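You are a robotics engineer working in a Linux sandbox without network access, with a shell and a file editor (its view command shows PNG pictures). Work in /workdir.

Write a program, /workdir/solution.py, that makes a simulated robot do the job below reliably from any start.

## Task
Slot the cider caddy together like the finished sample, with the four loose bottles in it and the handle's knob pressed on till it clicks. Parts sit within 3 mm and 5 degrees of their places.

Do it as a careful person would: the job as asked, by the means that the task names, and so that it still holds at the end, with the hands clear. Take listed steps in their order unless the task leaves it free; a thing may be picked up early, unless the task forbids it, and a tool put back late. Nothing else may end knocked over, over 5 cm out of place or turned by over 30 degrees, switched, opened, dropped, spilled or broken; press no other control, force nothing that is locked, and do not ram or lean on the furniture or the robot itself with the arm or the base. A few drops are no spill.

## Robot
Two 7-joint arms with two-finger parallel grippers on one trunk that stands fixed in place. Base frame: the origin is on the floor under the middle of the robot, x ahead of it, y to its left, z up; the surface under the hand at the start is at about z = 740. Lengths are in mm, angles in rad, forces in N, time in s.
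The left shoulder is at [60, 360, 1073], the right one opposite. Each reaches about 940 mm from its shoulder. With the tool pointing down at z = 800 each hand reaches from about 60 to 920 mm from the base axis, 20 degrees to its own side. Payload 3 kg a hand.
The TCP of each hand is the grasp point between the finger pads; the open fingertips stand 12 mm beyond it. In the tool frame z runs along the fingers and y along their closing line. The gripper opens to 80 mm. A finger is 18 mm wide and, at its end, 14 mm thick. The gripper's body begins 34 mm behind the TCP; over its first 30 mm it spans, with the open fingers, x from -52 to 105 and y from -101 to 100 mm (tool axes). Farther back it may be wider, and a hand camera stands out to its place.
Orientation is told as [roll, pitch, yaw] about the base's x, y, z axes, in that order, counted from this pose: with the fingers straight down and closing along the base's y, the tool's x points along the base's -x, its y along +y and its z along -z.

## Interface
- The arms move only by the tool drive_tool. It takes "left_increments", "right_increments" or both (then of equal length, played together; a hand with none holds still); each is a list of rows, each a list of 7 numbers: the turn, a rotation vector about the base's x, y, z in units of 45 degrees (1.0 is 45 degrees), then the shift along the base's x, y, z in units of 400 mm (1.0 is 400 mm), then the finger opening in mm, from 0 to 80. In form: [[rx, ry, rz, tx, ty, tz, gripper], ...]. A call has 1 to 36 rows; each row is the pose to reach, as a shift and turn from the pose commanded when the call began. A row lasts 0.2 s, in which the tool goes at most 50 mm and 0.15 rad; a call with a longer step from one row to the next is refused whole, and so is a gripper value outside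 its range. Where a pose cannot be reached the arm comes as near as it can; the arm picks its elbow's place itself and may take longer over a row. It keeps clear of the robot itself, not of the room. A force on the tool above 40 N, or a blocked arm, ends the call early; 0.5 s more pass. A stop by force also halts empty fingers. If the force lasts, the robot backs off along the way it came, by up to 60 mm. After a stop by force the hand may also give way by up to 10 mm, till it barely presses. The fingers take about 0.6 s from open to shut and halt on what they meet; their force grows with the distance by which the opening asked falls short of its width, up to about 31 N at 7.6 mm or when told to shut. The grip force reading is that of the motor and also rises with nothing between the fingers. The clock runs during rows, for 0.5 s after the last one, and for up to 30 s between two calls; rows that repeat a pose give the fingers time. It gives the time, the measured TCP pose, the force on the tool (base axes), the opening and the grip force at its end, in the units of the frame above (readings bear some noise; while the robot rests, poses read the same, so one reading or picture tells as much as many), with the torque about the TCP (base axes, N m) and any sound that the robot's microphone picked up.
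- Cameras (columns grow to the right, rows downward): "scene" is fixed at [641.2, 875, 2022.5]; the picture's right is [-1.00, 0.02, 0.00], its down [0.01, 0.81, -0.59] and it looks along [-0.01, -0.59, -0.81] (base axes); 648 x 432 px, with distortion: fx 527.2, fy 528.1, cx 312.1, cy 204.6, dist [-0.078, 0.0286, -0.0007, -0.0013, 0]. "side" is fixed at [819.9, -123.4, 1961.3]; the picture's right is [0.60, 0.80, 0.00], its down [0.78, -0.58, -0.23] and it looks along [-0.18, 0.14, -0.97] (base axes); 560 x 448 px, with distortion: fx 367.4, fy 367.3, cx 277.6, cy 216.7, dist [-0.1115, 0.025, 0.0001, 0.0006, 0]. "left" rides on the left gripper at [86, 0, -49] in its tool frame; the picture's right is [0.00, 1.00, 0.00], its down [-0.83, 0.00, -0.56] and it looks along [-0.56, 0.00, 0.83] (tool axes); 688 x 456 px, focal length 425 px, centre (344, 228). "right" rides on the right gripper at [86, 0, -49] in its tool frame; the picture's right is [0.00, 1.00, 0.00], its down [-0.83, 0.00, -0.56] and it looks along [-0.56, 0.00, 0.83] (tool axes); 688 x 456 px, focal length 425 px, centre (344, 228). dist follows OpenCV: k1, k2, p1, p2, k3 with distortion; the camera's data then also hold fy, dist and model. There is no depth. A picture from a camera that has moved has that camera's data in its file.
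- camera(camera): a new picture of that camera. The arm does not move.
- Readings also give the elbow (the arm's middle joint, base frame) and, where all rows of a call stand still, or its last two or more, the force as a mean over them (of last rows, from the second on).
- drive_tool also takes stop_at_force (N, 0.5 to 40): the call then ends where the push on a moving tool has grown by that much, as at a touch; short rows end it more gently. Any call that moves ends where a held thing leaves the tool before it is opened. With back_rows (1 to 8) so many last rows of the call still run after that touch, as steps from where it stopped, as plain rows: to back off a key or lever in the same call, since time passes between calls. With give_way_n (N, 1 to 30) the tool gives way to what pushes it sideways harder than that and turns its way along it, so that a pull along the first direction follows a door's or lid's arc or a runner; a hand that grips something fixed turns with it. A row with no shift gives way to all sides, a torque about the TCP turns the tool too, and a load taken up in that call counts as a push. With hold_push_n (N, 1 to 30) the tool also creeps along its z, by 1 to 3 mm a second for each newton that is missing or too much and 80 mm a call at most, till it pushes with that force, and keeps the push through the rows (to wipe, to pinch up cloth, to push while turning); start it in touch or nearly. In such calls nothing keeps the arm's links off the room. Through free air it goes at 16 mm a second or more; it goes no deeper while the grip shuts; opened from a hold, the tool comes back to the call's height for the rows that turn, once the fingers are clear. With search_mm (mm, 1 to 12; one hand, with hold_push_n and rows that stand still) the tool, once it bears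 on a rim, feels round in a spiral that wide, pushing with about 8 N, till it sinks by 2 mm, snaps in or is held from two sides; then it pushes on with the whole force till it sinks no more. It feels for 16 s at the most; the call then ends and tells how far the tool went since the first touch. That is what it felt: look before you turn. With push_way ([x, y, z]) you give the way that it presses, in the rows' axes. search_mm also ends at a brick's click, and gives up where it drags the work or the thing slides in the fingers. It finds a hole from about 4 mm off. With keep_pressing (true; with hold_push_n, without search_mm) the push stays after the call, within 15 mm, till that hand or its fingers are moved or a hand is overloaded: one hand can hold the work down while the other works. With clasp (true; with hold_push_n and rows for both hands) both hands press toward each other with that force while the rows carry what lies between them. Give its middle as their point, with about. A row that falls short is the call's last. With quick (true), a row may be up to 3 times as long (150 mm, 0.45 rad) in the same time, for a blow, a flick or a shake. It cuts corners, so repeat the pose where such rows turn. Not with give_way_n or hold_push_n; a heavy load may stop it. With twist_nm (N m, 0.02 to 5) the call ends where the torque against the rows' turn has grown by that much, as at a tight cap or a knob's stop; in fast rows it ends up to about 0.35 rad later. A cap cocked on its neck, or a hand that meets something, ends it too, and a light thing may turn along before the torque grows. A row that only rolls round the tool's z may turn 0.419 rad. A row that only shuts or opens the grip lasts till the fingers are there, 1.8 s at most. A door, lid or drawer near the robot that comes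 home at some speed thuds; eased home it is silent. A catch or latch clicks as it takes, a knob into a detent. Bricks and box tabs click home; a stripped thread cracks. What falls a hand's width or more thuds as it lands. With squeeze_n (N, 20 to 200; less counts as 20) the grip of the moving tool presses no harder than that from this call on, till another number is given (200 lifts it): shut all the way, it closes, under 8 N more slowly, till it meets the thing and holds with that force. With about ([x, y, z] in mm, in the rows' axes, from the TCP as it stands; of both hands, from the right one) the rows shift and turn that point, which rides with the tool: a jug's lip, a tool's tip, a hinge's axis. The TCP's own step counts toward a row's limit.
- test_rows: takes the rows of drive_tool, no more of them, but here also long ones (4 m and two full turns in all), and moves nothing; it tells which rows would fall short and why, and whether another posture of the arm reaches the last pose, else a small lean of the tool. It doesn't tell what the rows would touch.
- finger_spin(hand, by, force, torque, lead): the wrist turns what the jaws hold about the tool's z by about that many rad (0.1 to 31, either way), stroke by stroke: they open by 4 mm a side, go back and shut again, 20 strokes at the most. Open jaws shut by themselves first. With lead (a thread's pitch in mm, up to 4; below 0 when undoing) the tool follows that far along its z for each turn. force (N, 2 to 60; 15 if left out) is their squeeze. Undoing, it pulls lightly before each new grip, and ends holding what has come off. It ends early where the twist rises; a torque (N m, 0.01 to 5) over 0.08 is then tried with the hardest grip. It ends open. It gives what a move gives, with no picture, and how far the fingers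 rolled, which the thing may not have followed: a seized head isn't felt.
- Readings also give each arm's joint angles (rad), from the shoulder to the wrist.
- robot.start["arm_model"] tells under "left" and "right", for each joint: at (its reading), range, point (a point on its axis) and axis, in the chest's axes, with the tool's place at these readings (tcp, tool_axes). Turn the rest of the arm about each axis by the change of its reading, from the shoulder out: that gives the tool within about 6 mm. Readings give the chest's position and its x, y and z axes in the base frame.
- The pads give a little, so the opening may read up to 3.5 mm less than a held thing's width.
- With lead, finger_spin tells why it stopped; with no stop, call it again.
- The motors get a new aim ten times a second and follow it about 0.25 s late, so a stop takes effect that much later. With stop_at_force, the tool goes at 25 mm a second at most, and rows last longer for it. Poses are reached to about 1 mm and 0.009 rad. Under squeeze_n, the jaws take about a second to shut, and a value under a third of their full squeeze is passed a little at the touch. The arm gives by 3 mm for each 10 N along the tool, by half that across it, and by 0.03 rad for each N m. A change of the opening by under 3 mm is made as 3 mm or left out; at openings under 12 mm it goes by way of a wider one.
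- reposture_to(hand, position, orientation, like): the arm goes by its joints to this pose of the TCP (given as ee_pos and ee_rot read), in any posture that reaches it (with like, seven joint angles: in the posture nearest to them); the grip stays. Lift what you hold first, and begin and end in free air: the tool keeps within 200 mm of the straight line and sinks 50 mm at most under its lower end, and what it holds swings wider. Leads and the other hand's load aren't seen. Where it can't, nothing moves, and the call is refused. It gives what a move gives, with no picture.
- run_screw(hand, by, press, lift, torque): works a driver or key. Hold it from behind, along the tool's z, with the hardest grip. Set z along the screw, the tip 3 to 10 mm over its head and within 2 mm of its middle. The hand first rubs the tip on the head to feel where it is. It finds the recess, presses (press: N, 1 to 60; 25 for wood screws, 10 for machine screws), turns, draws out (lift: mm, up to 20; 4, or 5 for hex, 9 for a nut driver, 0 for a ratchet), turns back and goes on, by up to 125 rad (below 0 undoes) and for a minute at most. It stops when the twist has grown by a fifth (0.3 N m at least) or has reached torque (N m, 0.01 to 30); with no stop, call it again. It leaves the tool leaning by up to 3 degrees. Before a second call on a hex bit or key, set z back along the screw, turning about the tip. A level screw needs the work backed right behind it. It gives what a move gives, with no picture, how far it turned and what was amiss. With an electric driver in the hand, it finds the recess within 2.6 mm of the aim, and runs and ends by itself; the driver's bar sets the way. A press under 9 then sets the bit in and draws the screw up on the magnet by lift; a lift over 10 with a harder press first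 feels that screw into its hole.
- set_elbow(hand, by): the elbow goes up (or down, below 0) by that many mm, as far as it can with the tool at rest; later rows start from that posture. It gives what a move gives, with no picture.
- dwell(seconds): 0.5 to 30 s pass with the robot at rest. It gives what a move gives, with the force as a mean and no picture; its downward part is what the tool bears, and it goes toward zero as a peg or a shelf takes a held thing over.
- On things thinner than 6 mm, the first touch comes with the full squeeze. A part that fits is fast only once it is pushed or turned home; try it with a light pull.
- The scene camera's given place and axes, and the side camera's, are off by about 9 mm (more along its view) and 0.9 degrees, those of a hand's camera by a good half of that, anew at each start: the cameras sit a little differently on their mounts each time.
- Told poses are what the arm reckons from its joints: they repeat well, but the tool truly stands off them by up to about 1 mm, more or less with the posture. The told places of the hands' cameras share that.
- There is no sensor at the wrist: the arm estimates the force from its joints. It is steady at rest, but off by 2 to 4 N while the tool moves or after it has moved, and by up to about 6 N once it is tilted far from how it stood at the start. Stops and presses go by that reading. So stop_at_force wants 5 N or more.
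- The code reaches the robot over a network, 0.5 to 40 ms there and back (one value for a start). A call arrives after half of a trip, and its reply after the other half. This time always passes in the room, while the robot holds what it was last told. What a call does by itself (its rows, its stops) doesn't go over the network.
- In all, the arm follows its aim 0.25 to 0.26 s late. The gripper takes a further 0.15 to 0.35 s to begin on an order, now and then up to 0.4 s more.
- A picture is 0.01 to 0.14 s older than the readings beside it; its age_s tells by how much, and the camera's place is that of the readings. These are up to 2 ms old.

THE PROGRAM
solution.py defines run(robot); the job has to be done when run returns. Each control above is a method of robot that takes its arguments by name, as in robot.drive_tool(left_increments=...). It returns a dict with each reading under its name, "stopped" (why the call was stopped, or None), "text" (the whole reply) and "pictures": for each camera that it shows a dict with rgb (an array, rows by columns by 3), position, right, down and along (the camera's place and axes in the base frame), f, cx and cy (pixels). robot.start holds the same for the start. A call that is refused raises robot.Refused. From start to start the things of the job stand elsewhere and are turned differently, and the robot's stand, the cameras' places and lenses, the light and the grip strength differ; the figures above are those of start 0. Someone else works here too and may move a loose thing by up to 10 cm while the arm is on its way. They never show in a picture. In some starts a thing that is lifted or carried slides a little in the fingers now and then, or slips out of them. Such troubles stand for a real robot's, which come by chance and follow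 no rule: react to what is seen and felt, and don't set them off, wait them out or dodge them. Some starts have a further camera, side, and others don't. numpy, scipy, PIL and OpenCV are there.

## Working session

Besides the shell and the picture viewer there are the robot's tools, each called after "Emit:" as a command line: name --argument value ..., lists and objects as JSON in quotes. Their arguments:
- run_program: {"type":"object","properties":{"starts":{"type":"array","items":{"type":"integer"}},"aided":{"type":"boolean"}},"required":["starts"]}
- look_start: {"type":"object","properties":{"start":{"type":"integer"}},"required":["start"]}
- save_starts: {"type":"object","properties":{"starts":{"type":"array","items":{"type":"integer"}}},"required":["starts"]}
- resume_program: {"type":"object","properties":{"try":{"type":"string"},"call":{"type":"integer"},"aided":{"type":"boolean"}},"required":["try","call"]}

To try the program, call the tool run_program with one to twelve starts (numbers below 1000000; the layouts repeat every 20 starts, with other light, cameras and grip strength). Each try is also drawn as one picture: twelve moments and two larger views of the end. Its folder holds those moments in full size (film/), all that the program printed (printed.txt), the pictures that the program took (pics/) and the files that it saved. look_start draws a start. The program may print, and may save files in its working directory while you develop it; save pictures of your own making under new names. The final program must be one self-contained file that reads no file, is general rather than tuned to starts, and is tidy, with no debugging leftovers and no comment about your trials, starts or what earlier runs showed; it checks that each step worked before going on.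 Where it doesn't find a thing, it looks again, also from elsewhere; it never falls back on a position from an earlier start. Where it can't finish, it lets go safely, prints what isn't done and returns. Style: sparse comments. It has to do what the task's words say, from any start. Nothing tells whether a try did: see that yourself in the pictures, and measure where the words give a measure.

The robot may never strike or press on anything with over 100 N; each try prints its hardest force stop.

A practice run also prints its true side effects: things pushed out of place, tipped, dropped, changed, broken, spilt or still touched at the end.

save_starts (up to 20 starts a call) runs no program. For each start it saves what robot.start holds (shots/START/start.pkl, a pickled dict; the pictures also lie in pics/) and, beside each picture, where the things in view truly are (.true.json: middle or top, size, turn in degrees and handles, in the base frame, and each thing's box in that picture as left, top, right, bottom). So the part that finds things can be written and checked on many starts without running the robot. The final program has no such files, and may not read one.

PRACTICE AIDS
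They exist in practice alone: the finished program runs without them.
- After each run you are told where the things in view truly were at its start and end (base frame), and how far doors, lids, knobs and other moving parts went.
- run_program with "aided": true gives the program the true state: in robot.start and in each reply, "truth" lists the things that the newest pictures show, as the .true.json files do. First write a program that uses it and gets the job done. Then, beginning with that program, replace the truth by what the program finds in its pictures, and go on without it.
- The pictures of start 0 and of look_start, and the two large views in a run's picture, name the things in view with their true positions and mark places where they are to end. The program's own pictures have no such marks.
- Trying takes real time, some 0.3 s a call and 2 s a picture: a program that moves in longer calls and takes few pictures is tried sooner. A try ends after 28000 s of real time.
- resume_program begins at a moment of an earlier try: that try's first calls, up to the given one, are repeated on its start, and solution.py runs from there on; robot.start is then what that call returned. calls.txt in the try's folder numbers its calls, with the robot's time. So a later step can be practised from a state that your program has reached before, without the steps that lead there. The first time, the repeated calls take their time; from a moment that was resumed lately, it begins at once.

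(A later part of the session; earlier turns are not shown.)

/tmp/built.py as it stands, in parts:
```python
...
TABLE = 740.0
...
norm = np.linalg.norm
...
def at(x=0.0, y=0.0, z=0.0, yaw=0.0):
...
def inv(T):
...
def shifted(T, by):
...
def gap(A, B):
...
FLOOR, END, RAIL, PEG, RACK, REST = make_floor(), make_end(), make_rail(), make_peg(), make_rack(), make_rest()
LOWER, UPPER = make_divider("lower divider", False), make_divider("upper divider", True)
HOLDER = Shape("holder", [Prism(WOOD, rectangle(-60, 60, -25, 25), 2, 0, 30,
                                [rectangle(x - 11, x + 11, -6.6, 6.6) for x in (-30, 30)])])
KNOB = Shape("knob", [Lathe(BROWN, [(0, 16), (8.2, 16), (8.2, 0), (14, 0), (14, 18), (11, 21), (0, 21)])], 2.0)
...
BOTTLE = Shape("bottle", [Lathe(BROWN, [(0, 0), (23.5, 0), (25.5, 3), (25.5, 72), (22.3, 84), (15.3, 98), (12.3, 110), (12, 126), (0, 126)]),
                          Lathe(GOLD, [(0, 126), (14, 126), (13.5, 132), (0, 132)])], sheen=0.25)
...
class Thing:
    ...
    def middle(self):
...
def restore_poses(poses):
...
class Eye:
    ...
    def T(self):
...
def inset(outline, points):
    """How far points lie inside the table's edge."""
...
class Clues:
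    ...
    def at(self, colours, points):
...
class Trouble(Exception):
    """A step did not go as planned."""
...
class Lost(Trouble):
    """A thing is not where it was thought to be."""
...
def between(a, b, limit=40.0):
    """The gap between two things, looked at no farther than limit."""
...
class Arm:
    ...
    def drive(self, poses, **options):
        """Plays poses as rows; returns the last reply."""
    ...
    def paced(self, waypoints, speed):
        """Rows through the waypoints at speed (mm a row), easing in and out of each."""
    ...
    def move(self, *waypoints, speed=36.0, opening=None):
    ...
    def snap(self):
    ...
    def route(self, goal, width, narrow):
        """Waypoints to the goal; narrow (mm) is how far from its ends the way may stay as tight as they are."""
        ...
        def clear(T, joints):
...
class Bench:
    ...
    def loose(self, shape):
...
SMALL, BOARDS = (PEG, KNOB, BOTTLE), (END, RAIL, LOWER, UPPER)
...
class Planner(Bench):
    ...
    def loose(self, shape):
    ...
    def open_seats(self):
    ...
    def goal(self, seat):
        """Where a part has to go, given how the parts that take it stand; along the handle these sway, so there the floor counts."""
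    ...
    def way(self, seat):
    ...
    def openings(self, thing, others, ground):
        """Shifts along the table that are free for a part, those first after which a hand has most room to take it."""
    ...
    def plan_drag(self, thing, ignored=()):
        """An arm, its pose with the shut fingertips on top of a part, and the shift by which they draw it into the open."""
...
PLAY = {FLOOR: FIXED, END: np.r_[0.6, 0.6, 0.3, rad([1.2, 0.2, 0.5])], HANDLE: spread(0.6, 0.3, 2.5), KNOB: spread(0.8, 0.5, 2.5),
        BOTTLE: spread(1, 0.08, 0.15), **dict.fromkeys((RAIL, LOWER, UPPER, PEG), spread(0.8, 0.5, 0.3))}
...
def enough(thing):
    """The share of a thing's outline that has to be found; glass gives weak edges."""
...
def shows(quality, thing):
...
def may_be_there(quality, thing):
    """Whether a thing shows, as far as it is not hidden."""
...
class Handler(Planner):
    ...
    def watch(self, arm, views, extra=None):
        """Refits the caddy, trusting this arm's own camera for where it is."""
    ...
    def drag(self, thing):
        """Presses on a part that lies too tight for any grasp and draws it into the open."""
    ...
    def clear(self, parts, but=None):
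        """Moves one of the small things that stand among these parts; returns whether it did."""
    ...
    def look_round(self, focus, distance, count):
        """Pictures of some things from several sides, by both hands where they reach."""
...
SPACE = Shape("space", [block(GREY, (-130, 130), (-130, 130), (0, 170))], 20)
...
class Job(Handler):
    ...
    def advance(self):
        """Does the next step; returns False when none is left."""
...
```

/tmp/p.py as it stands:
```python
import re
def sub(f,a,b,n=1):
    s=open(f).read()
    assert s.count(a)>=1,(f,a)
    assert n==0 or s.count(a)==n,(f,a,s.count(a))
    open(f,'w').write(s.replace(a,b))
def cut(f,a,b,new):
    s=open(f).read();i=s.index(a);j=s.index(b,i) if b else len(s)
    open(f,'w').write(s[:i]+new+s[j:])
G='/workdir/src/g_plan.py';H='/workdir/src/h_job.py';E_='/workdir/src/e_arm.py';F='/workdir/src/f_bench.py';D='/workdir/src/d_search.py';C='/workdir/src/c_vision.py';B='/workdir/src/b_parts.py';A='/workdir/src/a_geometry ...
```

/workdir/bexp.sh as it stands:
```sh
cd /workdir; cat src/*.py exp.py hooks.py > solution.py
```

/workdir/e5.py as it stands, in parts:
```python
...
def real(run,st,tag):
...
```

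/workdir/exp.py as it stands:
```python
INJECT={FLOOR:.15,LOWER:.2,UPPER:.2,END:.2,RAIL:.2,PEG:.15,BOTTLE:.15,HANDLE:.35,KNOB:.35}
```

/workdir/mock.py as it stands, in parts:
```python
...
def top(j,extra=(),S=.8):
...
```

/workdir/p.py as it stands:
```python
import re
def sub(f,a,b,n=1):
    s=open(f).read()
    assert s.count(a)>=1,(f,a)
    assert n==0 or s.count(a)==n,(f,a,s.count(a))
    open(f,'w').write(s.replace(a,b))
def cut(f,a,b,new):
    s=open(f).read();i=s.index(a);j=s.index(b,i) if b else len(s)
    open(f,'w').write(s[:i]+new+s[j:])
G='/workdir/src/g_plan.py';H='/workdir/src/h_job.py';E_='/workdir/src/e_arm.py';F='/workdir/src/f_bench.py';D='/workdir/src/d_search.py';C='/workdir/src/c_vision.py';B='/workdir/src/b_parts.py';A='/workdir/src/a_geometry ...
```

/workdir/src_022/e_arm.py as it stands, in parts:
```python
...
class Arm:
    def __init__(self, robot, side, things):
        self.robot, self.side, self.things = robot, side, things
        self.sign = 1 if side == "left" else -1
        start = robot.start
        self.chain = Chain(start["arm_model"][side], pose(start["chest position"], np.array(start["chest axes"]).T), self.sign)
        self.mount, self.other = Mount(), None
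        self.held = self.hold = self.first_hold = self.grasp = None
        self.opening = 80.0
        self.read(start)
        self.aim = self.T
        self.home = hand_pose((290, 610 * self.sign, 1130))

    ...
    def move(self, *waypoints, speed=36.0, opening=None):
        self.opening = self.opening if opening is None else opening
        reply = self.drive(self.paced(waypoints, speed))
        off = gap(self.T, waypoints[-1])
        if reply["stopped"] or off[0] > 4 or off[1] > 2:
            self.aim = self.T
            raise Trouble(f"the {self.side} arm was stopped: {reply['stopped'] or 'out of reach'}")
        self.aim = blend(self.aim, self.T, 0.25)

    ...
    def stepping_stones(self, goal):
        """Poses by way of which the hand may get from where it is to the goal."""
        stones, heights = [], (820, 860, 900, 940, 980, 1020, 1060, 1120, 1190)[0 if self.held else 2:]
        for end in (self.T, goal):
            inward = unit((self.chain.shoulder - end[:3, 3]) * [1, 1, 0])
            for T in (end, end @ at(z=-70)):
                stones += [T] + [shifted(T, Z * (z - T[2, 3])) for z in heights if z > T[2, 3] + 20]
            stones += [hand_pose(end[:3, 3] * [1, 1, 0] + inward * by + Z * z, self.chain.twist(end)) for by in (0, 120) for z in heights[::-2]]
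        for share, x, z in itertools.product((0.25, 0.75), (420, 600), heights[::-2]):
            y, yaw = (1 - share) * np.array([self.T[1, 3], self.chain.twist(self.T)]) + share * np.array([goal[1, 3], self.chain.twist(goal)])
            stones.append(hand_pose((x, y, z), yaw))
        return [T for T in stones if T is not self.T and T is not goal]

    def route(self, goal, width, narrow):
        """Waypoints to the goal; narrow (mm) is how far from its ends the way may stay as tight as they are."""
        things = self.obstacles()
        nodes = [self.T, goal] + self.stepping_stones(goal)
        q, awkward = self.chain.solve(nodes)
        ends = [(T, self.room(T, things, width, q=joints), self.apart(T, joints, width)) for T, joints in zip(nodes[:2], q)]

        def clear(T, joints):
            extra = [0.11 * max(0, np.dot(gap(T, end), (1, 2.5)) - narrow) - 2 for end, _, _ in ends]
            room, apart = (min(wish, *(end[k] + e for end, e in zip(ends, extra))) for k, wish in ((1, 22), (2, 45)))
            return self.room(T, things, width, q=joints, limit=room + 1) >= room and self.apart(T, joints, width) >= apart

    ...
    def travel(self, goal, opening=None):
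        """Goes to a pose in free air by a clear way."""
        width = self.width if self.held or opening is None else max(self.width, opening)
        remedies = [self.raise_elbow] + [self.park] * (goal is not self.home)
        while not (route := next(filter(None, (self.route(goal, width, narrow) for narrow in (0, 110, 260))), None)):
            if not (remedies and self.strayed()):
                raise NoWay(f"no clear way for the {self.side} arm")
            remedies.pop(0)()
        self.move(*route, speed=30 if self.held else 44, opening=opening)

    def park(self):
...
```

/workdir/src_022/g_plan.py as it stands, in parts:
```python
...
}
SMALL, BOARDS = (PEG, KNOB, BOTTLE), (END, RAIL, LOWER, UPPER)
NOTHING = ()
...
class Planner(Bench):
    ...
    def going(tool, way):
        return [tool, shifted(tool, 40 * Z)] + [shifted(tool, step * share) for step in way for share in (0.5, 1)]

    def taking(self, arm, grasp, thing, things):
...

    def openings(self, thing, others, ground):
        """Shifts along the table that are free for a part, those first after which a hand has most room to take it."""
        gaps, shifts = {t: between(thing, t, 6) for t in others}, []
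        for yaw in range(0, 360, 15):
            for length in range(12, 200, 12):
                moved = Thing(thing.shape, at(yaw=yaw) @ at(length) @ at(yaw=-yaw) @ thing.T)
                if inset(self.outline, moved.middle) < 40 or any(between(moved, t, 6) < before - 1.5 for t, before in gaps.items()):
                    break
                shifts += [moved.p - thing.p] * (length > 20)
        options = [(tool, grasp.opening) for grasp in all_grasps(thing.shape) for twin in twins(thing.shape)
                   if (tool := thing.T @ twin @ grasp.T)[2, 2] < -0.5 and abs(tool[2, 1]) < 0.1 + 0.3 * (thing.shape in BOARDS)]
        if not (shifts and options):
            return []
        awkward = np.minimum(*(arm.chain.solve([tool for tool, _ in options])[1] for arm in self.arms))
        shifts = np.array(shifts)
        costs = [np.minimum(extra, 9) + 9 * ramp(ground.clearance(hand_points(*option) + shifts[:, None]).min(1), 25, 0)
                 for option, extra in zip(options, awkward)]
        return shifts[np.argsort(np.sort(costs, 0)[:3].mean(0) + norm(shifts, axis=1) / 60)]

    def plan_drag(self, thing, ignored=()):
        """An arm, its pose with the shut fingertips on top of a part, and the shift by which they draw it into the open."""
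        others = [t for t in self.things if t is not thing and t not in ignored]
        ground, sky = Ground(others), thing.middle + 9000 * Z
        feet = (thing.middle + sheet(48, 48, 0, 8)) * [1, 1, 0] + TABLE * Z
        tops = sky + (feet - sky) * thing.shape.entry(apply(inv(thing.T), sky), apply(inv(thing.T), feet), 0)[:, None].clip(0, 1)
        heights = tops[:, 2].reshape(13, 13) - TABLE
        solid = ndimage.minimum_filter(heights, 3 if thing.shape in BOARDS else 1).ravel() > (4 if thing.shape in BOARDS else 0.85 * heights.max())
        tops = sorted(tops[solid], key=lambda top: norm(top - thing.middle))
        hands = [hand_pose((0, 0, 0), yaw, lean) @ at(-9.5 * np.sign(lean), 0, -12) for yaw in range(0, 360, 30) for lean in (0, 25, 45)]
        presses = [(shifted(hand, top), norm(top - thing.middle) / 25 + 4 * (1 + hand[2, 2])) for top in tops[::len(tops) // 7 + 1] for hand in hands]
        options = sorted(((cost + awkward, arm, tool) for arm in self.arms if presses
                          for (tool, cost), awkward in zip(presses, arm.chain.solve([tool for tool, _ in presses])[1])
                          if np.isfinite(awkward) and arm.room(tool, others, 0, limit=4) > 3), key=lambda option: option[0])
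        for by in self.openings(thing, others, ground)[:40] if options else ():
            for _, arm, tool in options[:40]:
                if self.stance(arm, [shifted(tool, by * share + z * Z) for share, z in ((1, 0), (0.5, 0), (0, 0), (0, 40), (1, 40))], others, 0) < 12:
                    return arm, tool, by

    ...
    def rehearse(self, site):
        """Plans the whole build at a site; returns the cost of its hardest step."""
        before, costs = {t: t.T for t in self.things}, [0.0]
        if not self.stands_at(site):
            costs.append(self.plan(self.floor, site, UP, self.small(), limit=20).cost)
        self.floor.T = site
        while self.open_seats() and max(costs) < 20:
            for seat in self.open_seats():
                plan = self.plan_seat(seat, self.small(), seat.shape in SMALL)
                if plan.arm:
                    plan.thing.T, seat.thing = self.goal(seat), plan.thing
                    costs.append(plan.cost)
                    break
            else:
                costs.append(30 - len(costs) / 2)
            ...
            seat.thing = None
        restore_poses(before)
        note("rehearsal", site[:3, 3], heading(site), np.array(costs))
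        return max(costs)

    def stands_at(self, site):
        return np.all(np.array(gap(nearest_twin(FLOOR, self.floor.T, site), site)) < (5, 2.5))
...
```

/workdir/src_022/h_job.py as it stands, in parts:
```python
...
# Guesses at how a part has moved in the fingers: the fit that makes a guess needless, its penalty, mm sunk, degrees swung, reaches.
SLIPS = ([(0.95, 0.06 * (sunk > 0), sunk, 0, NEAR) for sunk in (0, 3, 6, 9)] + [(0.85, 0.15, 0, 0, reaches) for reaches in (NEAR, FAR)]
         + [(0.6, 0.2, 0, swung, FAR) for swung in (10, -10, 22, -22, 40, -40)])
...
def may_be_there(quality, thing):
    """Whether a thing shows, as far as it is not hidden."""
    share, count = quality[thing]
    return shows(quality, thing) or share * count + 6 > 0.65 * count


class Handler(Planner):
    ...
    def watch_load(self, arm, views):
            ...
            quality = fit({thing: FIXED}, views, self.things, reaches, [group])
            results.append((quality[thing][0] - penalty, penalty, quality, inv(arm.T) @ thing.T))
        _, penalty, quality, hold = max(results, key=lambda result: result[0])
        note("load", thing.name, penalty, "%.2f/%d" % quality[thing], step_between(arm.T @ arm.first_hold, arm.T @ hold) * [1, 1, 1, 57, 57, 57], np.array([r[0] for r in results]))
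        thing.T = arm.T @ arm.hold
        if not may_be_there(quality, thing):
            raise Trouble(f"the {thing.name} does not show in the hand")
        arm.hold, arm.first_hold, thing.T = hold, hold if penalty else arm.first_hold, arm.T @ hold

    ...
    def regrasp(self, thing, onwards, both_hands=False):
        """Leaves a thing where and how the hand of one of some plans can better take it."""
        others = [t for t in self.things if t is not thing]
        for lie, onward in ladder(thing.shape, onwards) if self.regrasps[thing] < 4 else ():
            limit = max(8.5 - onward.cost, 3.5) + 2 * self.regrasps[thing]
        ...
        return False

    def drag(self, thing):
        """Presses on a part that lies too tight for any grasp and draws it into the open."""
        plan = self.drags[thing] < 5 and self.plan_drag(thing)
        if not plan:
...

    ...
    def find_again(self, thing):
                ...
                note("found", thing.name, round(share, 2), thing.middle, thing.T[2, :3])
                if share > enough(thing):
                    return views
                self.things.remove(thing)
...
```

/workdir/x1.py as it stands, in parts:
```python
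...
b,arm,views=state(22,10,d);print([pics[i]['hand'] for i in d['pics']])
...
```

```bash
cd /workdir && sed -n 380,742p src/h_job.py; cat src/z_note.py
```

```text
    def short(self, seat, thing, step=0 * Z):
        """How far a part still has to go in to get to this offset from its place."""
        return (self.goal(seat)[:3, 3] + step - thing.p) @ self.inward(seat)

    def sits(self, seat):
        shift, degrees = self.error(seat)
        if seat.shape is END and any(s.thing for s in self.seats if s.shape is PEG):
            return True
        return shift < 2.7 and degrees < 4 and (seat.shape is not KNOB or self.clicked)

    def adopt(self, thing):
        """Counts a thing as part of the caddy if it is in an open seat, or well on its way in; returns whether it did."""
        for seat in self.seats:
            if self.laid and seat.shape is thing.shape and not seat.thing:
                T = nearest_twin(thing.shape, thing.T, self.goal(seat))
                short = self.short(seat, thing)
                shift, degrees = gap(shifted(T, short * self.inward(seat)), self.goal(seat))
                if -12 < short < seat.depth and shift < 6 + short / 8 and degrees < 10:
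                    seat.thing, seat.corrections, thing.T = thing, 0, T
                    return True
        return False

    def lay_floor(self):
        """Clears a site for the work and puts the floor there."""
        if self.site is None:
            self.floor = self.loose(FLOOR)[0]
            self.site, self.to_slide = self.choose_site()
        if any(self.shift(thing) for thing in self.crowd(self.site)):
            return
        for stand, goal in self.to_slide.items():
            if norm(stand.p - goal[:3, 3]) < 6 or self.slide(stand, goal):
                del self.to_slide[stand]
            return
        plan = self.plan(self.floor, self.site, UP, limit=20)
        if not self.stands_at(self.site):
            if not plan.arm:
                raise Stuck("no way to move the caddy's floor")
            self.pick(plan)
            return self.set_down(plan.arm, self.site @ plan.put)
        self.floor.T = nearest_twin(FLOOR, self.floor.T, self.site)
        self.laid = True

    def tool_for(self, arm, seat, twin, step):
        return shifted(self.goal(seat) @ twin, step) @ inv(arm.hold)

    def look(self, arm):
        views = [arm.snap(), arm.other.snap()]
        self.watch(arm, views)
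        if arm.held.shape is not BOTTLE or arm.held.p[2] > TABLE + 60:
            self.watch_load(arm, views)

    def watch_seat(self, arm, seat, twin):
        self.send_watcher(arm, self.goal(seat), self.going(self.tool_for(arm, seat, twin, 0 * Z), self.way(seat)))

    def line_up(self, arm, seat, twin, step):
        """Brings the held part to an offset from its place, by what both cameras have just shown."""
        for _ in range(3):
            tool = self.tool_for(arm, seat, twin, step)
            shift, degrees = gap(arm.held.T, tool @ arm.hold)
            arm.settle(tool)
            if shift < 2 and degrees < 1:
                return
            self.look(arm)

    def push_home(self, arm, seat, twin, aside=0 * Z):
        """Takes the held part the last of its way; returns whether it got there."""
        if seat.shape is KNOB:
            return self.press(arm, seat, twin)
        if seat.shape is HANDLE:
            self.back_up(arm, -END_X - 6, -1, 32, self.tool_for(arm, seat, twin, 0 * Z))
        if seat.shape is END and arm.held.p[2] > TABLE + 3:
            arm.feel(-11 * Z, 6, 1.0)
            arm.settle(shifted(arm.T, 0.2 * Z))
        extra, force, near = {END: (2.5, 7, 2.2), HANDLE: (0.0, 14, 2.2)}.get(seat.shape, (1.0, 7, 11))
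        for _ in range(2):
            home = (self.tool_for(arm, seat, twin, aside) - arm.T)[:3, 3] * [1, 1, seat.shape is not END]
            stopped = arm.feel(home + extra * self.inward(seat), force, 2.5)
            self.look(arm)
            short = self.short(seat, arm.held)
            note("pushed", stopped, arm.force, arm.other.force, short)
            if not 2.2 < short < 6:
                break
        if seat.shape is HANDLE:
            self.stand_off(arm.other, -1)
            self.watch_seat(arm, seat, twin)
        return short < near

    def draw_back(self, arm, seat, step):
        """Draws the held part straight back to an offset from its place."""
        arm.feel(self.short(seat, arm.held, step) * self.inward(seat), 10)
        self.look(arm)
        if self.short(seat, arm.held, step) < -6:
            thing = arm.held
            self.let_go(arm)
            raise Lost(thing, "is stuck on its way in")

    def insert(self, arm, seat, twin, station=0):
        """Takes the held part in from a station of its way; where it catches, draws it back and tries a little aside."""
        asides = list(ASIDE)
        self.look(arm)
        self.mind_hold(arm, self.goal(seat) @ twin)
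        while asides:
            aside = self.floor.T[:3, :3] @ np.roll([*asides[0], 0], int(seat.shape in (END, HANDLE, KNOB)))
            self.line_up(arm, seat, twin, self.way(seat)[station] + aside)
            if station == len(seat.way) - 1:
                if self.push_home(arm, seat, twin, aside):
                    return
            else:
                step = self.way(seat)[station + 1]
                arm.feel((self.tool_for(arm, seat, twin, step + aside) - arm.T)[:3, 3], 7)
                self.look(arm)
                if self.short(seat, arm.held, step) < 4:
                    station += 1
                    continue
            note("caught", station)
            asides.pop(0)
            self.draw_back(arm, seat, self.way(seat)[station])
        arm.move(self.tool_for(arm, seat, twin, self.way(seat)[0]), speed=6)
        raise Trouble(f"the {seat.shape.name} does not go in")

    def back_up(self, arm, x, side, opening, last):
        """Sets the other hand's fingers against the caddy on the handle's line, at x from this side; arm will get as far as last."""
        other, out = arm.other, side * self.floor.T[:3, 0]

        def stand(off, yaw):
            return hand_pose(apply(self.floor.T, (x, 0, HOLE_Z)) + (9.3 + off) * out, heading(self.floor.T) + yaw, 0, PAD)

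        tools, their = [stand(0, yaw) for yaw in (0, 180)], (last, arm.chain.solve([last])[0][0])
        q, awkward = other.chain.solve(tools)
        yaw = 180 * np.argmin(awkward + [8 * ramp(other.apart(T, joints, opening, their=their), 40, 0) for T, joints in zip(tools, q)])
        off = next((off for off in range(12, 60, 4) if other.room(stand(off, yaw), self.caddy(), opening) > 6), 12)
        other.travel(shifted(stand(off, yaw), 45 * Z), opening)
        other.move(stand(off, yaw), speed=10)
        self.look(arm)
        other.settle(stand(off, yaw))
        other.feel(-off * out, 10, 2)
        note("backed up", yaw, off, step_between(stand(0, yaw), other.T))

    def stand_off(self, arm, side):
        arm.move(shifted(arm.T, 12 * side * self.floor.T[:3, 0]), speed=4)
        arm.move(shifted(arm.T, 45 * Z), speed=12)

    def squeeze(self, arm, seat):
        """Brings both hands together along the handle, a little at a time, till the knob clicks or the push is too hard."""
        other, inward = arm.other, self.inward(seat)
        line, stand, idle = arm.T[:3, 3], other.T[:3, 3], (other.force - arm.force) @ inward / 2
        for _ in range(70):
            push, yielded = (other.force - arm.force) @ inward / 2 - idle, (other.T[:3, 3] - stand) @ inward
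            astray = np.cross(inward, np.cross(arm.T[:3, 3] - line, inward))
            note("press", round(push, 1), round(yielded, 1), round(self.short(seat, arm.held), 1), astray, arm.force, other.force, arm.width)
            if push > 32 or self.short(seat, arm.held) < -9:
                break
            reply = arm.drive_both(shifted(arm.aim, (1.0 if yielded < 1 else 0.4) * inward - 0.5 * astray),
                                   shifted(other.aim, -np.clip(0.5 * yielded + 0.3 * (push > 2), 0, 1) * inward))
            if clicked(reply):
                return True
        return False

    def press(self, arm, seat, twin):
        """Presses the knob on with the other hand behind the handle, then stands the ends upright; returns whether it clicked."""
        other, inward, home = arm.other, self.inward(seat), self.tool_for(arm, seat, twin, 0 * Z)
        if self.clicked:
            arm.settle(home)
        else:
            self.back_up(arm, seat.anchors[0].T[0, 3], 1, 0, home)
            self.look(arm)
            reply = arm.drive(arm.paced([self.tool_for(arm, seat, twin, -5 * inward)], 2), stop_at_force=8)
            self.clicked = clicked(reply) or (self.short(seat, arm.held) < 9 and self.squeeze(arm, seat))
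            arm.drive_both(arm.T, shifted(other.T, 0.5 * inward))
            self.stand_off(other, 1)
        if self.clicked:
            self.back_up(arm, END_X - 6, -1, 32, arm.T)
            self.stand_off(other, -1)
        self.watch_seat(arm, seat, twin)
        return self.clicked

    def leave(self, arm, seat):
        """Lets go of a part in its place and measures how it sits."""
        thing = arm.held
        self.let_go(arm)
        seat.thing, thing.T = thing, self.goal(seat)
        quality = self.watch(arm, [arm.snap(), arm.other.snap()], {thing: 2 * PLAY[thing.shape]})
        if not shows(quality, thing):
            seat.thing = None
            raise Lost(thing)
        note("placed", thing.name, self.error(seat), step_between(self.floor.T @ seat.T, thing.T) * [1, 1, 1, 57, 57, 57])

    def fill(self, seat, plan):
        arm = plan.arm
        note("fill", plan.thing.name, arm.side + "+" * bool(plan.giver), round(plan.cost, 1), plan.grasp.T[:3, 3], plan.grasp.T[:3, 2])
        self.pick(plan)
        arm.travel(self.tool_for(arm, seat, plan.put, self.way(seat)[0]))
        self.watch_seat(arm, seat, plan.put)
        self.insert(arm, seat, plan.put)
        self.leave(arm, seat)

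    def correct(self, seat):
        """Takes hold of a part that sits askew or short of its place and eases it home."""
        thing, far = seat.thing, self.short(seat, seat.thing) > 6
        seat.corrections += 1
        plan = self.plan(thing, self.goal(seat), self.way(seat) if far else [], limit=14, arms=self.arms_for(seat))
        note("correct", thing.name, self.error(seat), plan.cost)
        if not plan.arm:
            return
        self.inspected = 0
        arm, twin = plan.arm, inv(self.goal(seat)) @ nearest_twin(seat.shape, self.goal(seat), thing.T @ plan.taken)
        self.take_hold(plan)
        seat.thing = None
        self.watch_seat(arm, seat, twin)
        self.look(arm)
        back = max(self.short(seat, thing), -3 * self.inward(seat)[2])
        arm.settle(self.tool_for(arm, seat, twin, -back * self.inward(seat)))
        if not self.push_home(arm, seat, twin) and far:
            self.draw_back(arm, seat, self.way(seat)[-1])
            self.insert(arm, seat, twin, len(seat.way) - 1)
        self.leave(arm, seat)

    def inspect(self):
        """Measures every part of the caddy from four sides."""
        views = self.look_round(self.caddy(), 300, 4)
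        self.watch(self.right, views, {t: 2 * PLAY[t.shape] for t in self.caddy() if not self.hidden(t)})
        self.inspected = len(self.caddy())
        note("inspect", *[f"{s.shape.name} {self.error(s)[0]:.1f}/{self.error(s)[1]:.1f}" for s in self.seats if s.thing])

    def make_way(self, plan, in_hand=False):
        return bool(plan.arm) and self.clear(self.sweep(plan, in_hand), plan.thing)

    def serve(self, seat, plan):
        if plan.arm:
            self.fill(seat, plan)
        return bool(plan.arm)

    def work_on(self, seat):
        """Fills a seat, else makes room for that or brings a part within better reach; returns whether anything was done."""
        parts, goal, way = self.loose(seat.shape), self.goal(seat), self.way(seat)

        def handover(ignored):
            return min((self.plan_handover(t, goal, way, ignored, arms=self.arms_for(seat)) for t in parts), key=lambda plan: plan.cost)

        if self.serve(seat, self.plan_seat(seat)) or self.make_way(self.plan_seat(seat, self.small())):
            return True
        onwards = self.onwards(seat)
        return bool(onwards) and (
            self.make_way(onwards[0], in_hand=True)
            or (seat.shape not in BOARDS and any(self.regrasp(t, onwards) for t in parts))
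            or self.serve(seat, self.plan_seat(seat, leeway=6)) or self.serve(seat, handover(()))
            or (seat.shape in BOARDS and any(self.regrasp(t, onwards) for t in parts))
            or any(self.regrasp(t, onwards, both_hands=True) for t in parts)
            or any(self.make_way(plan) for t in parts for arm in self.arms for plan in self.takes(arm, t, self.small())[:1])
            or self.serve(seat, self.plan_seat(seat, leeway=20)) or any(self.drag(t) for t in parts))

    def advance(self):
        """Does the next step; returns False when none is left."""
        if not self.laid:
            self.lay_floor()
            return True
        seats, self.site = self.open_seats(), self.floor.T
        if (not seats or seats[0].shape is HANDLE) and self.inspected != len(self.caddy()):
            self.inspect()
        for seat in self.seats:
            if seat.thing and seat.corrections < 2 and not self.sits(seat):
                self.correct(seat)
                return True
        if seats and not any(self.work_on(seat) for seat in seats):
            raise Stuck(f"no way to bring the {seats[0].shape.name} to its place")
        return bool(seats)

    def put_away(self, arm):
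        """Puts down what an arm holds, wherever there is room."""
        thing, arm.grasp = arm.held, Grasp(inv(arm.hold), arm.grasp.width)
        arm.feel(40 * Z, 10, 5)
        self.park(arm.other)
        for lie in lies(thing.shape):
            for spot in self.spots(thing, lie, [Thing(WORK, self.site)]):
                twin = self.putting(arm, arm.grasp, thing.shape, spot, UP, arm.obstacles())[1]
                if twin is not None:
                    with suppress(NoWay):
                        return self.set_down(arm, spot @ twin)
        raise Stuck(f"no place to put the {thing.name} down")

    def free_hands(self):
        """Empties the hands and lifts them clear."""
        for arm in sorted(self.arms, key=lambda arm: bool(arm.held)):
            if arm.held and not self.adopt(arm.held):
                self.put_away(arm)
            elif arm.opening == 0 and arm.width > 3:
                arm.held = None
                arm.grip(min(arm.width + 14, 80))
            if arm.T[2, 3] < TABLE + 260:
                arm.feel(-50 * arm.T[:3, 2], 10, 5)
                arm.feel(Z * max(1, TABLE + 260 - arm.T[2, 3]), 10, 5)

    def recover(self):
        """Frees the hands and finds what is missing, and whatever that has knocked."""
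        self.free_hands()
        sought = []
        while self.missing:
            thing, point = self.missing[0], self.missing[0].middle
            for seat in self.seats:
                seat.thing = None if seat.thing is thing else seat.thing
            views = self.find_caddy() if thing is self.floor and len(self.caddy()) > 1 else self.find_again(thing)
            self.adopt(thing)
            sought.append(self.missing.pop(0))
            self.missing += [t for t in self.review(point, views) if t not in sought + self.missing]

    def learn_from(self, trouble):
        """Notes what has to be sought, and shuns a grasp that has failed."""
        plan, self.attempt = self.attempt, None
        if isinstance(trouble, Lost) and trouble.thing not in self.missing:
            self.missing.append(trouble.thing)
        if plan and not (isinstance(trouble, Slipped) and plan.grasp in GRASPS[plan.thing.shape]):
            self.misses.update([(plan.thing, plan.arm), (plan.thing, plan.arm, plan.grasp)])

    def build(self):
        troubled, setbacks = False, 0
        for _ in range(90):
            try:
                if troubled or self.missing:
                    self.recover()
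                troubled, self.attempt, self.known_takes = False, None, {}
                if not self.advance():
                    return
            except Trouble as trouble:
                print(f"Setback: {trouble}.")
                note("TROUBLE", trouble)
                self.learn_from(trouble)
                troubled, setbacks = True, setbacks + 1
                if setbacks > 20:
                    break
        raise Stuck("too many setbacks")

    def withdraw(self):
        """Lets go of what is still held, on whatever lies below, and takes both hands clear."""
        with suppress(Trouble, Stuck):
            self.free_hands()
        for arm in self.arms:
            with suppress(Trouble):
                if arm.held:
                    arm.feel(Z * (TABLE - arm.T[2, 3]), 6)
                    self.let_go(arm)
        for arm in self.arms:
            with suppress(Trouble):
                self.park(arm)

    def report(self):
        for seat in self.seats:
            if not seat.thing:
                print(f"Not done: one {seat.shape.name} is not in the caddy.")
            elif np.any(np.array(self.error(seat)) > (3, 5)):
                print(f"Not done: one {seat.shape.name} sits %.1f mm and %.1f degrees off its place." % self.error(seat))
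        print("The knob clicked home." if self.clicked else "Not done: the knob has not clicked home.")


def run(robot):
    job = Job(robot)
    try:
        job.survey()
        job.build()
    except (Trouble, Stuck) as reason:
        print(f"Cannot go on: {reason}.")
    job.withdraw()
    job.report()


def note(*words):
    with np.printoptions(precision=2, suppress=True):
        print(*[np.array(w, float) if isinstance(w, tuple) else w for w in words], flush=True, file=NOTE_FILE[0])


NOTE_FILE = [None]
```

```bash
cd /workdir && cat > q.py <<'EOF'
from p import *
sub(H,'''for sunk in (0, 3, 6, 9)]''','''for sunk in (0, 3, 6, 9, 12)]''')
sub(H,'''            results.append((quality[thing][0] - penalty, penalty, quality, inv(arm.T) @ thing.T))
''','''            share, count = quality[thing]
            results.append((share - penalty * (1 + 60 / (count + 1)), penalty, quality, inv(arm.T) @ thing.T))
''')
sub(H,'''        if not may_be_there(quality, thing):
            raise Trouble(f"the {thing.name} does not show in the hand")''','''        if not any(may_be_there(result[2], thing) for result in results):
            raise Trouble(f"the {thing.name} does not show in the hand")''')
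sub(H,'''        restore_poses(before)
        raise Lost(self.floor)
''','''        restore_poses(before)
        if sum(quality[t][1] for t in free) > 150:
            raise Lost(self.floor)
        return dict.fromkeys(quality, (0.0, 0))
''')
sub(H,'''        quality = self.watch(arm, [arm.snap(), arm.other.snap()], {thing: 2 * PLAY[thing.shape]})
        if not shows(quality, thing):
            seat.thing = None
            raise Lost(thing)
''','''        play = {thing: 2 * PLAY[thing.shape]}
        if not shows(self.watch(arm, [arm.snap(), arm.other.snap()], play), thing):
            thing.T = self.goal(seat)
            if not may_be_there(self.watch(arm, self.look_round([thing], 170 + thing.shape.radius, 2), play), thing):
                seat.thing = None
                raise Lost(thing)
''')
sub(H,'''                if share > enough(thing):
                    return views''','''                if share > enough(thing) + 0.14:
                    return views''')
sub(G,'''[shifted(tool, step * share) for step in way for share in (0.5, 1)]
''','''[shifted(tool, step * share) for step in way for share in (0.5, 1)] + [shifted(tool, step + 45 * Z) for step in way[:1]]
''')
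sub(E_,'''        reply = self.drive(self.paced(waypoints, speed))
        off = gap(self.T, waypoints[-1])
        if reply["stopped"] or off[0] > 4 or off[1] > 2:
''','''        reply = self.drive(self.paced(waypoints, speed))
        if not reply["stopped"] and 3 < gap(self.T, waypoints[-1])[0] < 12:
            reply = self.drive([self.aim] * 3)
        off = gap(self.T, waypoints[-1])
        if reply["stopped"] or off[0] > 8 or off[1] > 3:
''')
sub(E_,'''        self.opening = 80.0
''','''        self.opening, self.trail = 80.0, []
''')
sub(E_,'''        stones, heights = [], (820''','''        stones, heights = list(self.trail), (820''')
sub(E_,'''    def route(self, goal, width, narrow):
        """Waypoints to the goal; narrow (mm) is how far from its ends the way may stay as tight as they are."""''','''    def route(self, goal, width, narrow, margin):
        """Waypoints to the goal that keep a margin; narrow (mm) is how far from its ends the way may stay as tight as they are."""''')
sub(E_,'''for k, wish in ((1, 22), (2, 45)))''','''for k, wish in ((1, margin), (2, 2 * margin)))''')
sub(E_,'''        while not (route := next(filter(None, (self.route(goal, width, narrow) for narrow in (0, 110, 260))), None)):
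''','''        wishes = [(0, 22), (110, 22), (260, 22)] + [(110, 10)] * bool(self.held or goal is self.home)
        while not (route := next(filter(None, (self.route(goal, width, *wish) for wish in wishes)), None)):
''')
sub(E_,'''        self.move(*route, speed=30 if self.held else 44, opening=opening)
''','''        self.trail = [self.T] + route[:-1]
        self.move(*route, speed=30 if self.held else 44, opening=opening)
''')
EOF
python3 q.py && cat x3.py && cat x1.py && cat wv.py && cat tf.py
```

```text
from e5 import *
j=real(22,6,'s08');seat=[s for s in j.open_seats()][0];t=j.loose(END)[0]
oth=[x for x in j.things if x is not t]
for a in j.arms[1:]:
    for p in j.takes(a,t,oth):
        tool=t.T@p.taken@p.grasp.T
        print(tool[:3,3],tool[:3,2],tool[:3,0],[(x.name,round(float(a.room(tool,[x],p.grasp.opening,NOTHING)),1)) for x in oth if a.room(tool,[x],p.grasp.opening,NOTHING)<a.room(tool,[],p.grasp.opening,NOTHING) or between(a.body(tool,80,NOTHING)[0],x)<5],a.room(tool,[],80,NOTHING))
    print(len(j.takes(a,t,j.small())))
o2=[x for x in oth if x not in j.small()]
print(j.openings(t,o2,Ground(o2))[:5]);r=j.plan_drag(t,j.small());print(r and (r[0].side,r[1][:3,3],r[2]))
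from wv import *
from e5 import real
log,pics=loads(22,10)
w=pickle.load(open('runs/022_start10/s12.pkl','rb'));meta=pickle.load(open('runs/022_start10/s12.meta','rb'))
g=[g for g in GRASPS[PEG] if np.allclose(g.T[:3,3],[0,9.56,46.82],atol=.02)][0]
k=[i for i,(n,T) in enumerate(w[0]) if n=='peg' and norm(T[:2,3]-[468,-163])<9][0]
d=dict(things=w[0],floor=0,seats=meta['seats'],mounts=w[1],pics=[108,109],side='right',held=k,first=[inv(g.T)],hold=inv(g.T),grasp=(g.T,g.width))
b,arm,views=state(22,10,d);print([pics[i]['hand'] for i in d['pics']])
ims=[around(overlay(views[0],[arm.held]+b.things,S=2),views[0],arm.held.middle,300,2)]
b.watch_load(arm,views)
ims+=[around(overlay(views[0],[arm.held]+b.things,S=2),views[0],arm.held.middle,300,2)]
tile(ims,'v/a.png',2)
from dev import *
_P={}
def pics_of(run,st):
    if (run,st) not in _P: _P.clear();_P[run,st]=loads(run,st)
    return _P[run,st]
def state(run,st,d,blind=True):
    log,pics=pics_of(run,st)
    class R: start=log[0][2]
    b=Job(R);b.things+=[Thing(SH[n],T) for n,T in d['things']];b.floor=b.things[d['floor']];b.sample=b.things[1:16]
    for s,k in zip(b.seats,d['seats']): s.thing=None if k is None else b.things[k]
    for a in b.arms: a.mount.T=d['mounts'][a.side];a.read(pics[d['pics'][0]]['o'])
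    arm=getattr(b,d['side'])
    if d['held'] is not None: arm.take(b.things[d['held']],d['first'][0] if blind else d['hold'],Grasp(*d['grasp']))
    views=[mkview(pics[k],getattr(b,pics[k]['hand']).mount) for k in d['pics']]
    return b,arm,views
if __name__=='__main__':
    run,st=int(sys.argv[1]),int(sys.argv[2]);D=pickle.load(open(f'ws/{run}_{st}.pkl','rb'));ims=[]
    for c in map(int,sys.argv[3:]):
        d=next(d for d in D if d['call']>=c);b,arm,views=state(run,st,d);print(d['call'],d['pics'])
        for v in views:
            im=overlay(v,[arm.held]+b.things,S=2);ims.append(around(im,v,arm.held.middle,300,2))
    tile(ims,'v/a.png',2)
# tf.py seed n : mock with one part lying at a random place when its turn comes
from mock import *
import signal
class TO(BaseException): pass
def h(*a): raise TO('timeout')
signal.signal(signal.SIGALRM,h)
def staged(st,shape,rng):
    j,r=mjob(st);NOTE_FILE[0]=open('/dev/null','w')
    j.floor=j.loose(FLOOR)[0]
    f=f'/tmp/site{st}.pkl'
    if not os.path.exists(f):
        site,sl=j.choose_site();pickle.dump((site,[(j.things.index(t),T) for t,T in sl.items()]),open(f,'wb'))
    site,sl=pickle.load(open(f,'rb'));j.site=site
    for k,T in sl: j.slide_by(j.things[k],T[:3,3]-j.things[k].p)
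    for t in j.crowd(site): t.T=next(j.spots(t,lies(t.shape)[0],[Thing(WORK,site)]))
    j.floor.T=site;j.laid=True
    seats=[s for s in j.seats if s.shape is shape];seat=seats[rng.integers(len(seats))]
    for s in j.seats[:j.seats.index(seat)]:
        t=min(j.loose(s.shape),key=lambda t:norm(t.p-j.goal(s)[:3,3]));t.T=j.goal(s);s.thing=t
    j.inspected=len(j.caddy())
    thing=min(j.loose(shape),key=lambda t:norm(t.p-j.goal(seat)[:3,3]));a,b=thing.middle,apply(j.goal(seat),shape.middle)
    L=lies(shape)
    for _ in range(999):
        k=rng.integers(1,len(L)) if len(L)>1 else 0
        p=a+(b-a)*rng.random()+rng.normal(size=3)*60;thing.T=levelled(shape,at(*p[:2],TABLE,rng.random()*360)@L[k]) if k!=2 or shape is not KNOB else at(*p[:2],TABLE)@L[k]
        if inset(j.outline,thing.hull).min()>0 and all(between(thing,t,5)>0 for t in j.things if t is not thing): break
    NOTE_FILE[0]=None
    return j,seat,thing,k
if __name__=='__main__':
  for n in map(int,sys.argv[1:]):
    rng=np.random.default_rng(n);shape=[LOWER,END,PEG,RAIL,BOTTLE,HANDLE,KNOB,UPPER][n%8];st=[0,1,3,5,9,14,16,19][rng.integers(8)]
    j,seat,thing,k=staged(st,shape,rng);t0=time.time()
    print('=====',f'{n}/{st}/{shape.name[:3]}{k}/{thing.middle[0]:.0f},{thing.middle[1]:.0f}/gap{min(between(thing,t,60) for t in j.things if t is not thing):.0f}');signal.alarm(200)
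    im=top(j,[thing.hull],.5);j.things[:]=[t for t in j.things if t is thing or t not in j.loose(shape)]
    try:
        for _ in range(8):
            try: j.advance();j.missing.clear()
            except Trouble as e:
                print('T:',e,[f.name for f in traceback.extract_tb(e.__traceback__)][2:]);j.learn_from(e);j.recover()
            if thing in j.caddy(): break
        else: raise Stuck('loop')
    except (Trouble,Stuck,TO) as e:
        print("FAIL",e,[f.name for f in traceback.extract_tb(e.__traceback__)][2:]);cv2.imwrite(f'v/f{n}.png',im)
    signal.alarm(0);print('cpu %.0f'%(time.time()-t0),flush=True)
```

```bash
cd /workdir && cat > q.py <<'EOF'
from p import *
sub(G,'''    def openings(self, thing, others, ground):
        """Shifts along the table that are free for a part, those first after which a hand has most room to take it."""
        gaps, shifts = {t: between(thing, t, 6) for t in others}, []
        for yaw in range(0, 360, 15):
            for length in range(12, 200, 12):
                moved = Thing(thing.shape, at(yaw=yaw) @ at(length) @ at(yaw=-yaw) @ thing.T)
                if inset(self.outline, moved.middle) < 40 or any(between(moved, t, 6) < before - 1.5 for t, before in gaps.items()):
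                    break
                shifts += [moved.p - thing.p] * (length > 20)
''','''    def openings(self, thing, others, ground, rubbing):
        """Shifts along the table that are free for a part, those first after which a hand has most room to take it.

        With rubbing, the part may brush the stands on a short way.
        """
        gaps, shifts, rubs = {t: between(thing, t, 6) for t in others}, [], []
        for yaw in range(0, 360, 15):
            rub = 0
            for length in range(12, 200, 12):
                moved = Thing(thing.shape, at(yaw=yaw) @ at(length) @ at(yaw=-yaw) @ thing.T)
                met = [t for t, before in gaps.items() if between(moved, t, 6) < before - 1.5]
                rub += len(met)
                if inset(self.outline, moved.middle) < 40 or rub > 3 * rubbing or any(t.shape not in STANDS for t in met):
                    break
                shifts += [moved.p - thing.p] * (length > 20)
                rubs += [rub] * (length > 20)
''')
sub(G,'''.mean(0) + norm(shifts, axis=1) / 60)]''','''.mean(0) + norm(shifts, axis=1) / 60 + rubs)]''')
sub(G,'''    def plan_drag(self, thing, ignored=()):''','''    def plan_drag(self, thing, rubbing):''')
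sub(G,'''        others = [t for t in self.things if t is not thing and t not in ignored]
        ground, sky''','''        others = [t for t in self.things if t is not thing]
        ground, sky''')
sub(G,'''self.openings(thing, others, ground)[:40]''','''self.openings(thing, others, ground, rubbing)[:40]''')
sub(G,'''SMALL, BOARDS = (PEG, KNOB, BOTTLE), (END, RAIL, LOWER, UPPER)''','''SMALL, BOARDS, STANDS = (PEG, KNOB, BOTTLE), (END, RAIL, LOWER, UPPER), (RACK, HOLDER, REST)''')
sub(H,'''    def drag(self, thing):''','''    def drag(self, thing, rubbing=False):''')
sub(H,'''self.plan_drag(thing)''','''self.plan_drag(thing, rubbing)''')
sub(H,''' or any(self.drag(t) for t in parts))''',''' or any(self.drag(t) for t in parts)
            or any(self.clear([Thing(SPACE, at(*t.middle[:2], TABLE))], t) for t in parts) or any(self.drag(t, True) for t in parts))''')
EOF
python3 q.py && cat e5.py && cat > x3.py <<'EOF'
from e5 import *
j=real(22,6,'s08');seat=[s for s in j.open_seats()][0];t=j.loose(END)[0]
print(t.middle,t.T[2,:3],[(x.name,round(float(between(t,x,30)),1)) for x in j.things if x is not t and between(t,x,30)<30])
for rub in (False,True):
    t0=time.time();r=j.plan_drag(t,rub);print(r and (r[0].side,r[1][:3,3],r[2]),time.time()-t0)
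cv2.imwrite('v/a.png',top(j,[t.hull],1))
try:
  for k in range(4): j.advance();print(t.middle);j.missing.clear()
except Stuck as e: print(e)
EOF
sh bexp.sh; python3 x3.py 2>&1 | tail -30
```

```text
# e5.py run start tag : why the open seat has no plan, from a real state
from mock import *
def real(run,st,tag):
    d=f'/workdir/runs/{run:03d}_start{st}/';w=pickle.load(open(d+tag+'.pkl','rb'));meta=pickle.load(open(d+tag+'.meta','rb'))
    j,r=mjob(st%20);del j.things[:];j.things+=[Thing(SH[n],T) for n,T in w[0]];j.outline=w[2];j.sample=[j.things[k] for k in meta['sample']]
    j.floor=j.things[meta['floor'] or 0];j.site=meta['site'];j.laid=meta['laid'];j.inspected=meta['inspected']
    for s,k in zip(j.seats,meta['seats']): s.thing=None if k is None else j.things[k]
    for a in j.arms: a.chain=Chain(meta['start']['arm_model'][a.side],pose(meta['start']['chest position'],np.array(meta['start']['chest axes']).T),a.sign)
    return j
if __name__=='__main__':
  j=real(int(sys.argv[1]),int(sys.argv[2]),sys.argv[3])
  for seat in j.open_seats()[:1]:
    goal,way=j.goal(seat),j.way(seat);print(seat.shape.name,goal[:3,3],'site',j.site[:3,3],heading(j.site),'floor',j.floor.p,heading(j.floor.T))
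    for t in j.loose(seat.shape):
        things=[x for x in j.things if x is not t];path=[Thing(seat.shape,shifted(goal,step*sh)) for step in way for sh in (0,.5,1)]
        print('blocked',[(x.name,round(min(between(p,x,9) for p in path),1)) for x in things if x not in j.caddy() and min(between(p,x,9) for p in path)<9])
        for a in j.arms_for(seat):
            for g in GRASPS[seat.shape]:
                print(a.side,g.T[:3,2],'take %.1f'%j.taking(a,g,t,things)[0],'put %.1f'%j.putting(a,g,seat.shape,goal,way,things)[0])
  cv2.imwrite(f'v/a{sys.argv[2]}.png',top(j,S=.55))
[535.06 -65.62 771.18] [ 0.19  0.96 -0.21] [('floor', 0.0), ('rack', 0.3), ('rail', 17.1), ('holder', 0.5), ('bottle', 18.7)]
None 0.6760523319244385
('left', array([535.06, -65.62, 788.85]), array([-16.97, -16.97,   0.  ])) 0.7188787460327148
shift bottle [ 492. -464.  740.] [0. 0. 1.] right 0.9807650244648674
grip bottle 27 [ 0.  0.  0. -0. -0. -0.]
no touch
[535.06 -65.62 771.18]
shift end [-48.   0.   0.] drag 0
[487.06 -65.62 771.18]
fill end left+ 5.8 [  0.   0. 198.] [ 0.  0. -1.]
grip end 68 [ 0.  0.  0.  0. -0. -0.]
grip end 11 [ 0.  0.  0. -0. -0. -0.]
pushed False [0. 0. 0.] [0. 0. 0.] -2.500000000000009
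placed end [0. 0.] [0. 0. 0. 0. 0. 0.]
[593.76  18.26 841.04]
fill peg right 5.4 [ 0.    9.43 47.06] [-0.   -0.86 -0.52]
grip peg 25 [ 0.  0.  0. -0.  0.  0.]
pushed False [0. 0. 0.] [0. 0. 0.] -0.9999999999999538
placed peg [0. 0.] [0. 0. 0. 0. 0. 0.]
[593.76  18.26 841.04]
```

```bash
cd /workdir && cat sum.sh; (python3 t.py 8 12 15 > /tmp/m1.txt 2>&1 &); timeout 560 python3 t.py 14 16 19 > /tmp/m2.txt 2>&1; sleep 20; cat /tmp/m1.txt /tmp/m2.txt | sh sum.sh
```

```text
grep -v -E "^(backed|centre|TROUBLE|/tmp|  reply|grip|touch|pushed|placed|no touch|press|inspect|click|site cost|watch|spot)" | awk '/^fill/{printf "%s:%s:%s ",substr($2,1,3),($3=="divider"?$4:$3),($3=="divider"?$5:$4);next}/^shift/{printf "[>%s %s %.1f] ",$2,$(NF-1),$NF;next}/^no watcher/{printf "(nw) ";next}/^=====/{printf "\n#%s ",$2;next}{print}' | cut -c1-420

#8 rehearsal [662.  80. 740.] 90.0 [0.   0.84 3.74 4.02 0.74 0.59 3.92 4.34 2.14 3.36 0.39 0.29 0.61 1.11 1.33 0.93]
low:left:3.7 upp:right:4.0 end:left:0.7 end:right:0.6 [>peg left 2.9] peg:left:5.0 [>bottle right 1.0] [>bottle right 1.1] peg:right:8.0 (nw) rai:right:2.1 rai:left:3.4 bot:left:1.1 bot:left:3.3 bot:right:1.1 bot:right:2.1 han:left:1.3 kno:right:3.2 cpu 102 324 calls 389 t 787

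#12 rehearsal [622.   8. 740.] 74.0 [0.   0.88 3.67 3.88 0.57 0.56 3.58 5.6  2.13 2.65 0.53 0.46 0.46 0.35 2.45 1.03]
low:left:3.7 upp:right:3.9 end:left:0.6 end:right:0.6 peg:left:4.5 [>bottle right 1.4] peg:right:8.8 rai:right:2.1 rai:left:2.7 bot:left:1.1 bot:right:2.1 bot:left:2.4 bot:left:2.1 han:left:2.4 kno:right:3.2 cpu 95 324 calls 361 t 752

#15 rehearsal [702. -56. 740.] 106.0 [0.   4.48 4.14 4.11 0.59 0.7  4.99 2.3  6.12 3.94 0.55 1.76 0.47 0.9  1.18 0.78]
[>peg left 2.8] [>bottle left 0.8] low:left:4.1 upp:right:4.1 end:left:0.6 end:right:0.7 [>bottle left 1.3] peg:left:6.6 rai:left:2.3 rai:right:6.1 [>bottle right 1.5] (nw) peg:right:5.1 (nw) bot:left:1.2 bot:right:2.5 bot:right:1.8 bot:left:4.4 han:left:1.2 kno:right:3.6 cpu 117 324 calls 404 t 824

#14 rehearsal [590.  32. 740.] 90.0 [0.   0.61 3.46 3.93 0.57 0.55 3.55 4.54 2.12 2.28 0.45 0.35 0.53 0.45 3.39 0.8 ]
[>knob right 5.5] (nw) low:left:3.5 upp:right:3.9 end:left:0.6 end:right:0.6 peg:left:5.2 peg:right:5.5 (nw) rai:right:2.1 rai:left:2.3 bot:left:1.2 bot:left:1.7 bot:right:0.8 bot:right:1.2 han:left:3.4 kno:right:3.2 cpu 102 373 calls 353 t 744

#16 rehearsal [654. -16. 740.] 106.0 [0.   0.83 3.86 3.41 0.65 0.73 5.08 3.7  2.16 3.25 0.49 0.36 0.52 0.46 2.21 0.55]
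[>peg right 1.4] (nw) low:left:3.9 upp:right:3.4 end:left:0.6 end:right:0.7 [>peg right 2.3] peg:left:8.1 peg:right:5.9 (nw) rai:left:2.2 rai:right:3.2 bot:left:0.9 bot:left:0.9 bot:right:1.1 bot:right:1.2 han:left:2.2 kno:right:3.2 cpu 120 254 calls 371 t 768

#19 rehearsal [590. 136. 740.] 98.0 [0.   0.59 5.81 4.28 0.76 0.59 3.67 4.44 2.29 4.28 0.34 0.26 0.7  1.   1.9  1.1 ]
low:left:5.8 upp:right:4.3 end:left:0.8 end:right:0.6 peg:left:4.4 peg:right:5.2 rai:left:2.3 rai:right:4.3 bot:left:1.1 bot:left:1.8 bot:right:0.9 bot:right:1.4 han:left:1.9 kno:right:3.5 cpu 111 274 calls 345 t 717
```

```bash
cd /workdir && echo "INJECT={}" > exp.py && sh bexp.sh && rm -rf src_023 && cp -r src src_023 && python3 -c "import solution" && cat ev.sh && df -h /workdir | tail -1
```

```text
# ev.sh run starts... : events
r=$1; shift
for s in "$@"; do echo "=== $s"; grep -E "^(INJECT|TROUBLE|  raise|found|shift|correct|  REPLY|caught|caddy|slide)" runs/${r}_start$s/notes.txt | grep -v "heard thud'\]\|heard snap'\]\|N'\]$\|cannot get a view\|raise the .* slipped" | cut -c1-170 | head -${N:-40}; done
/dev/vda        252G  4.0G   78G   5% /
```

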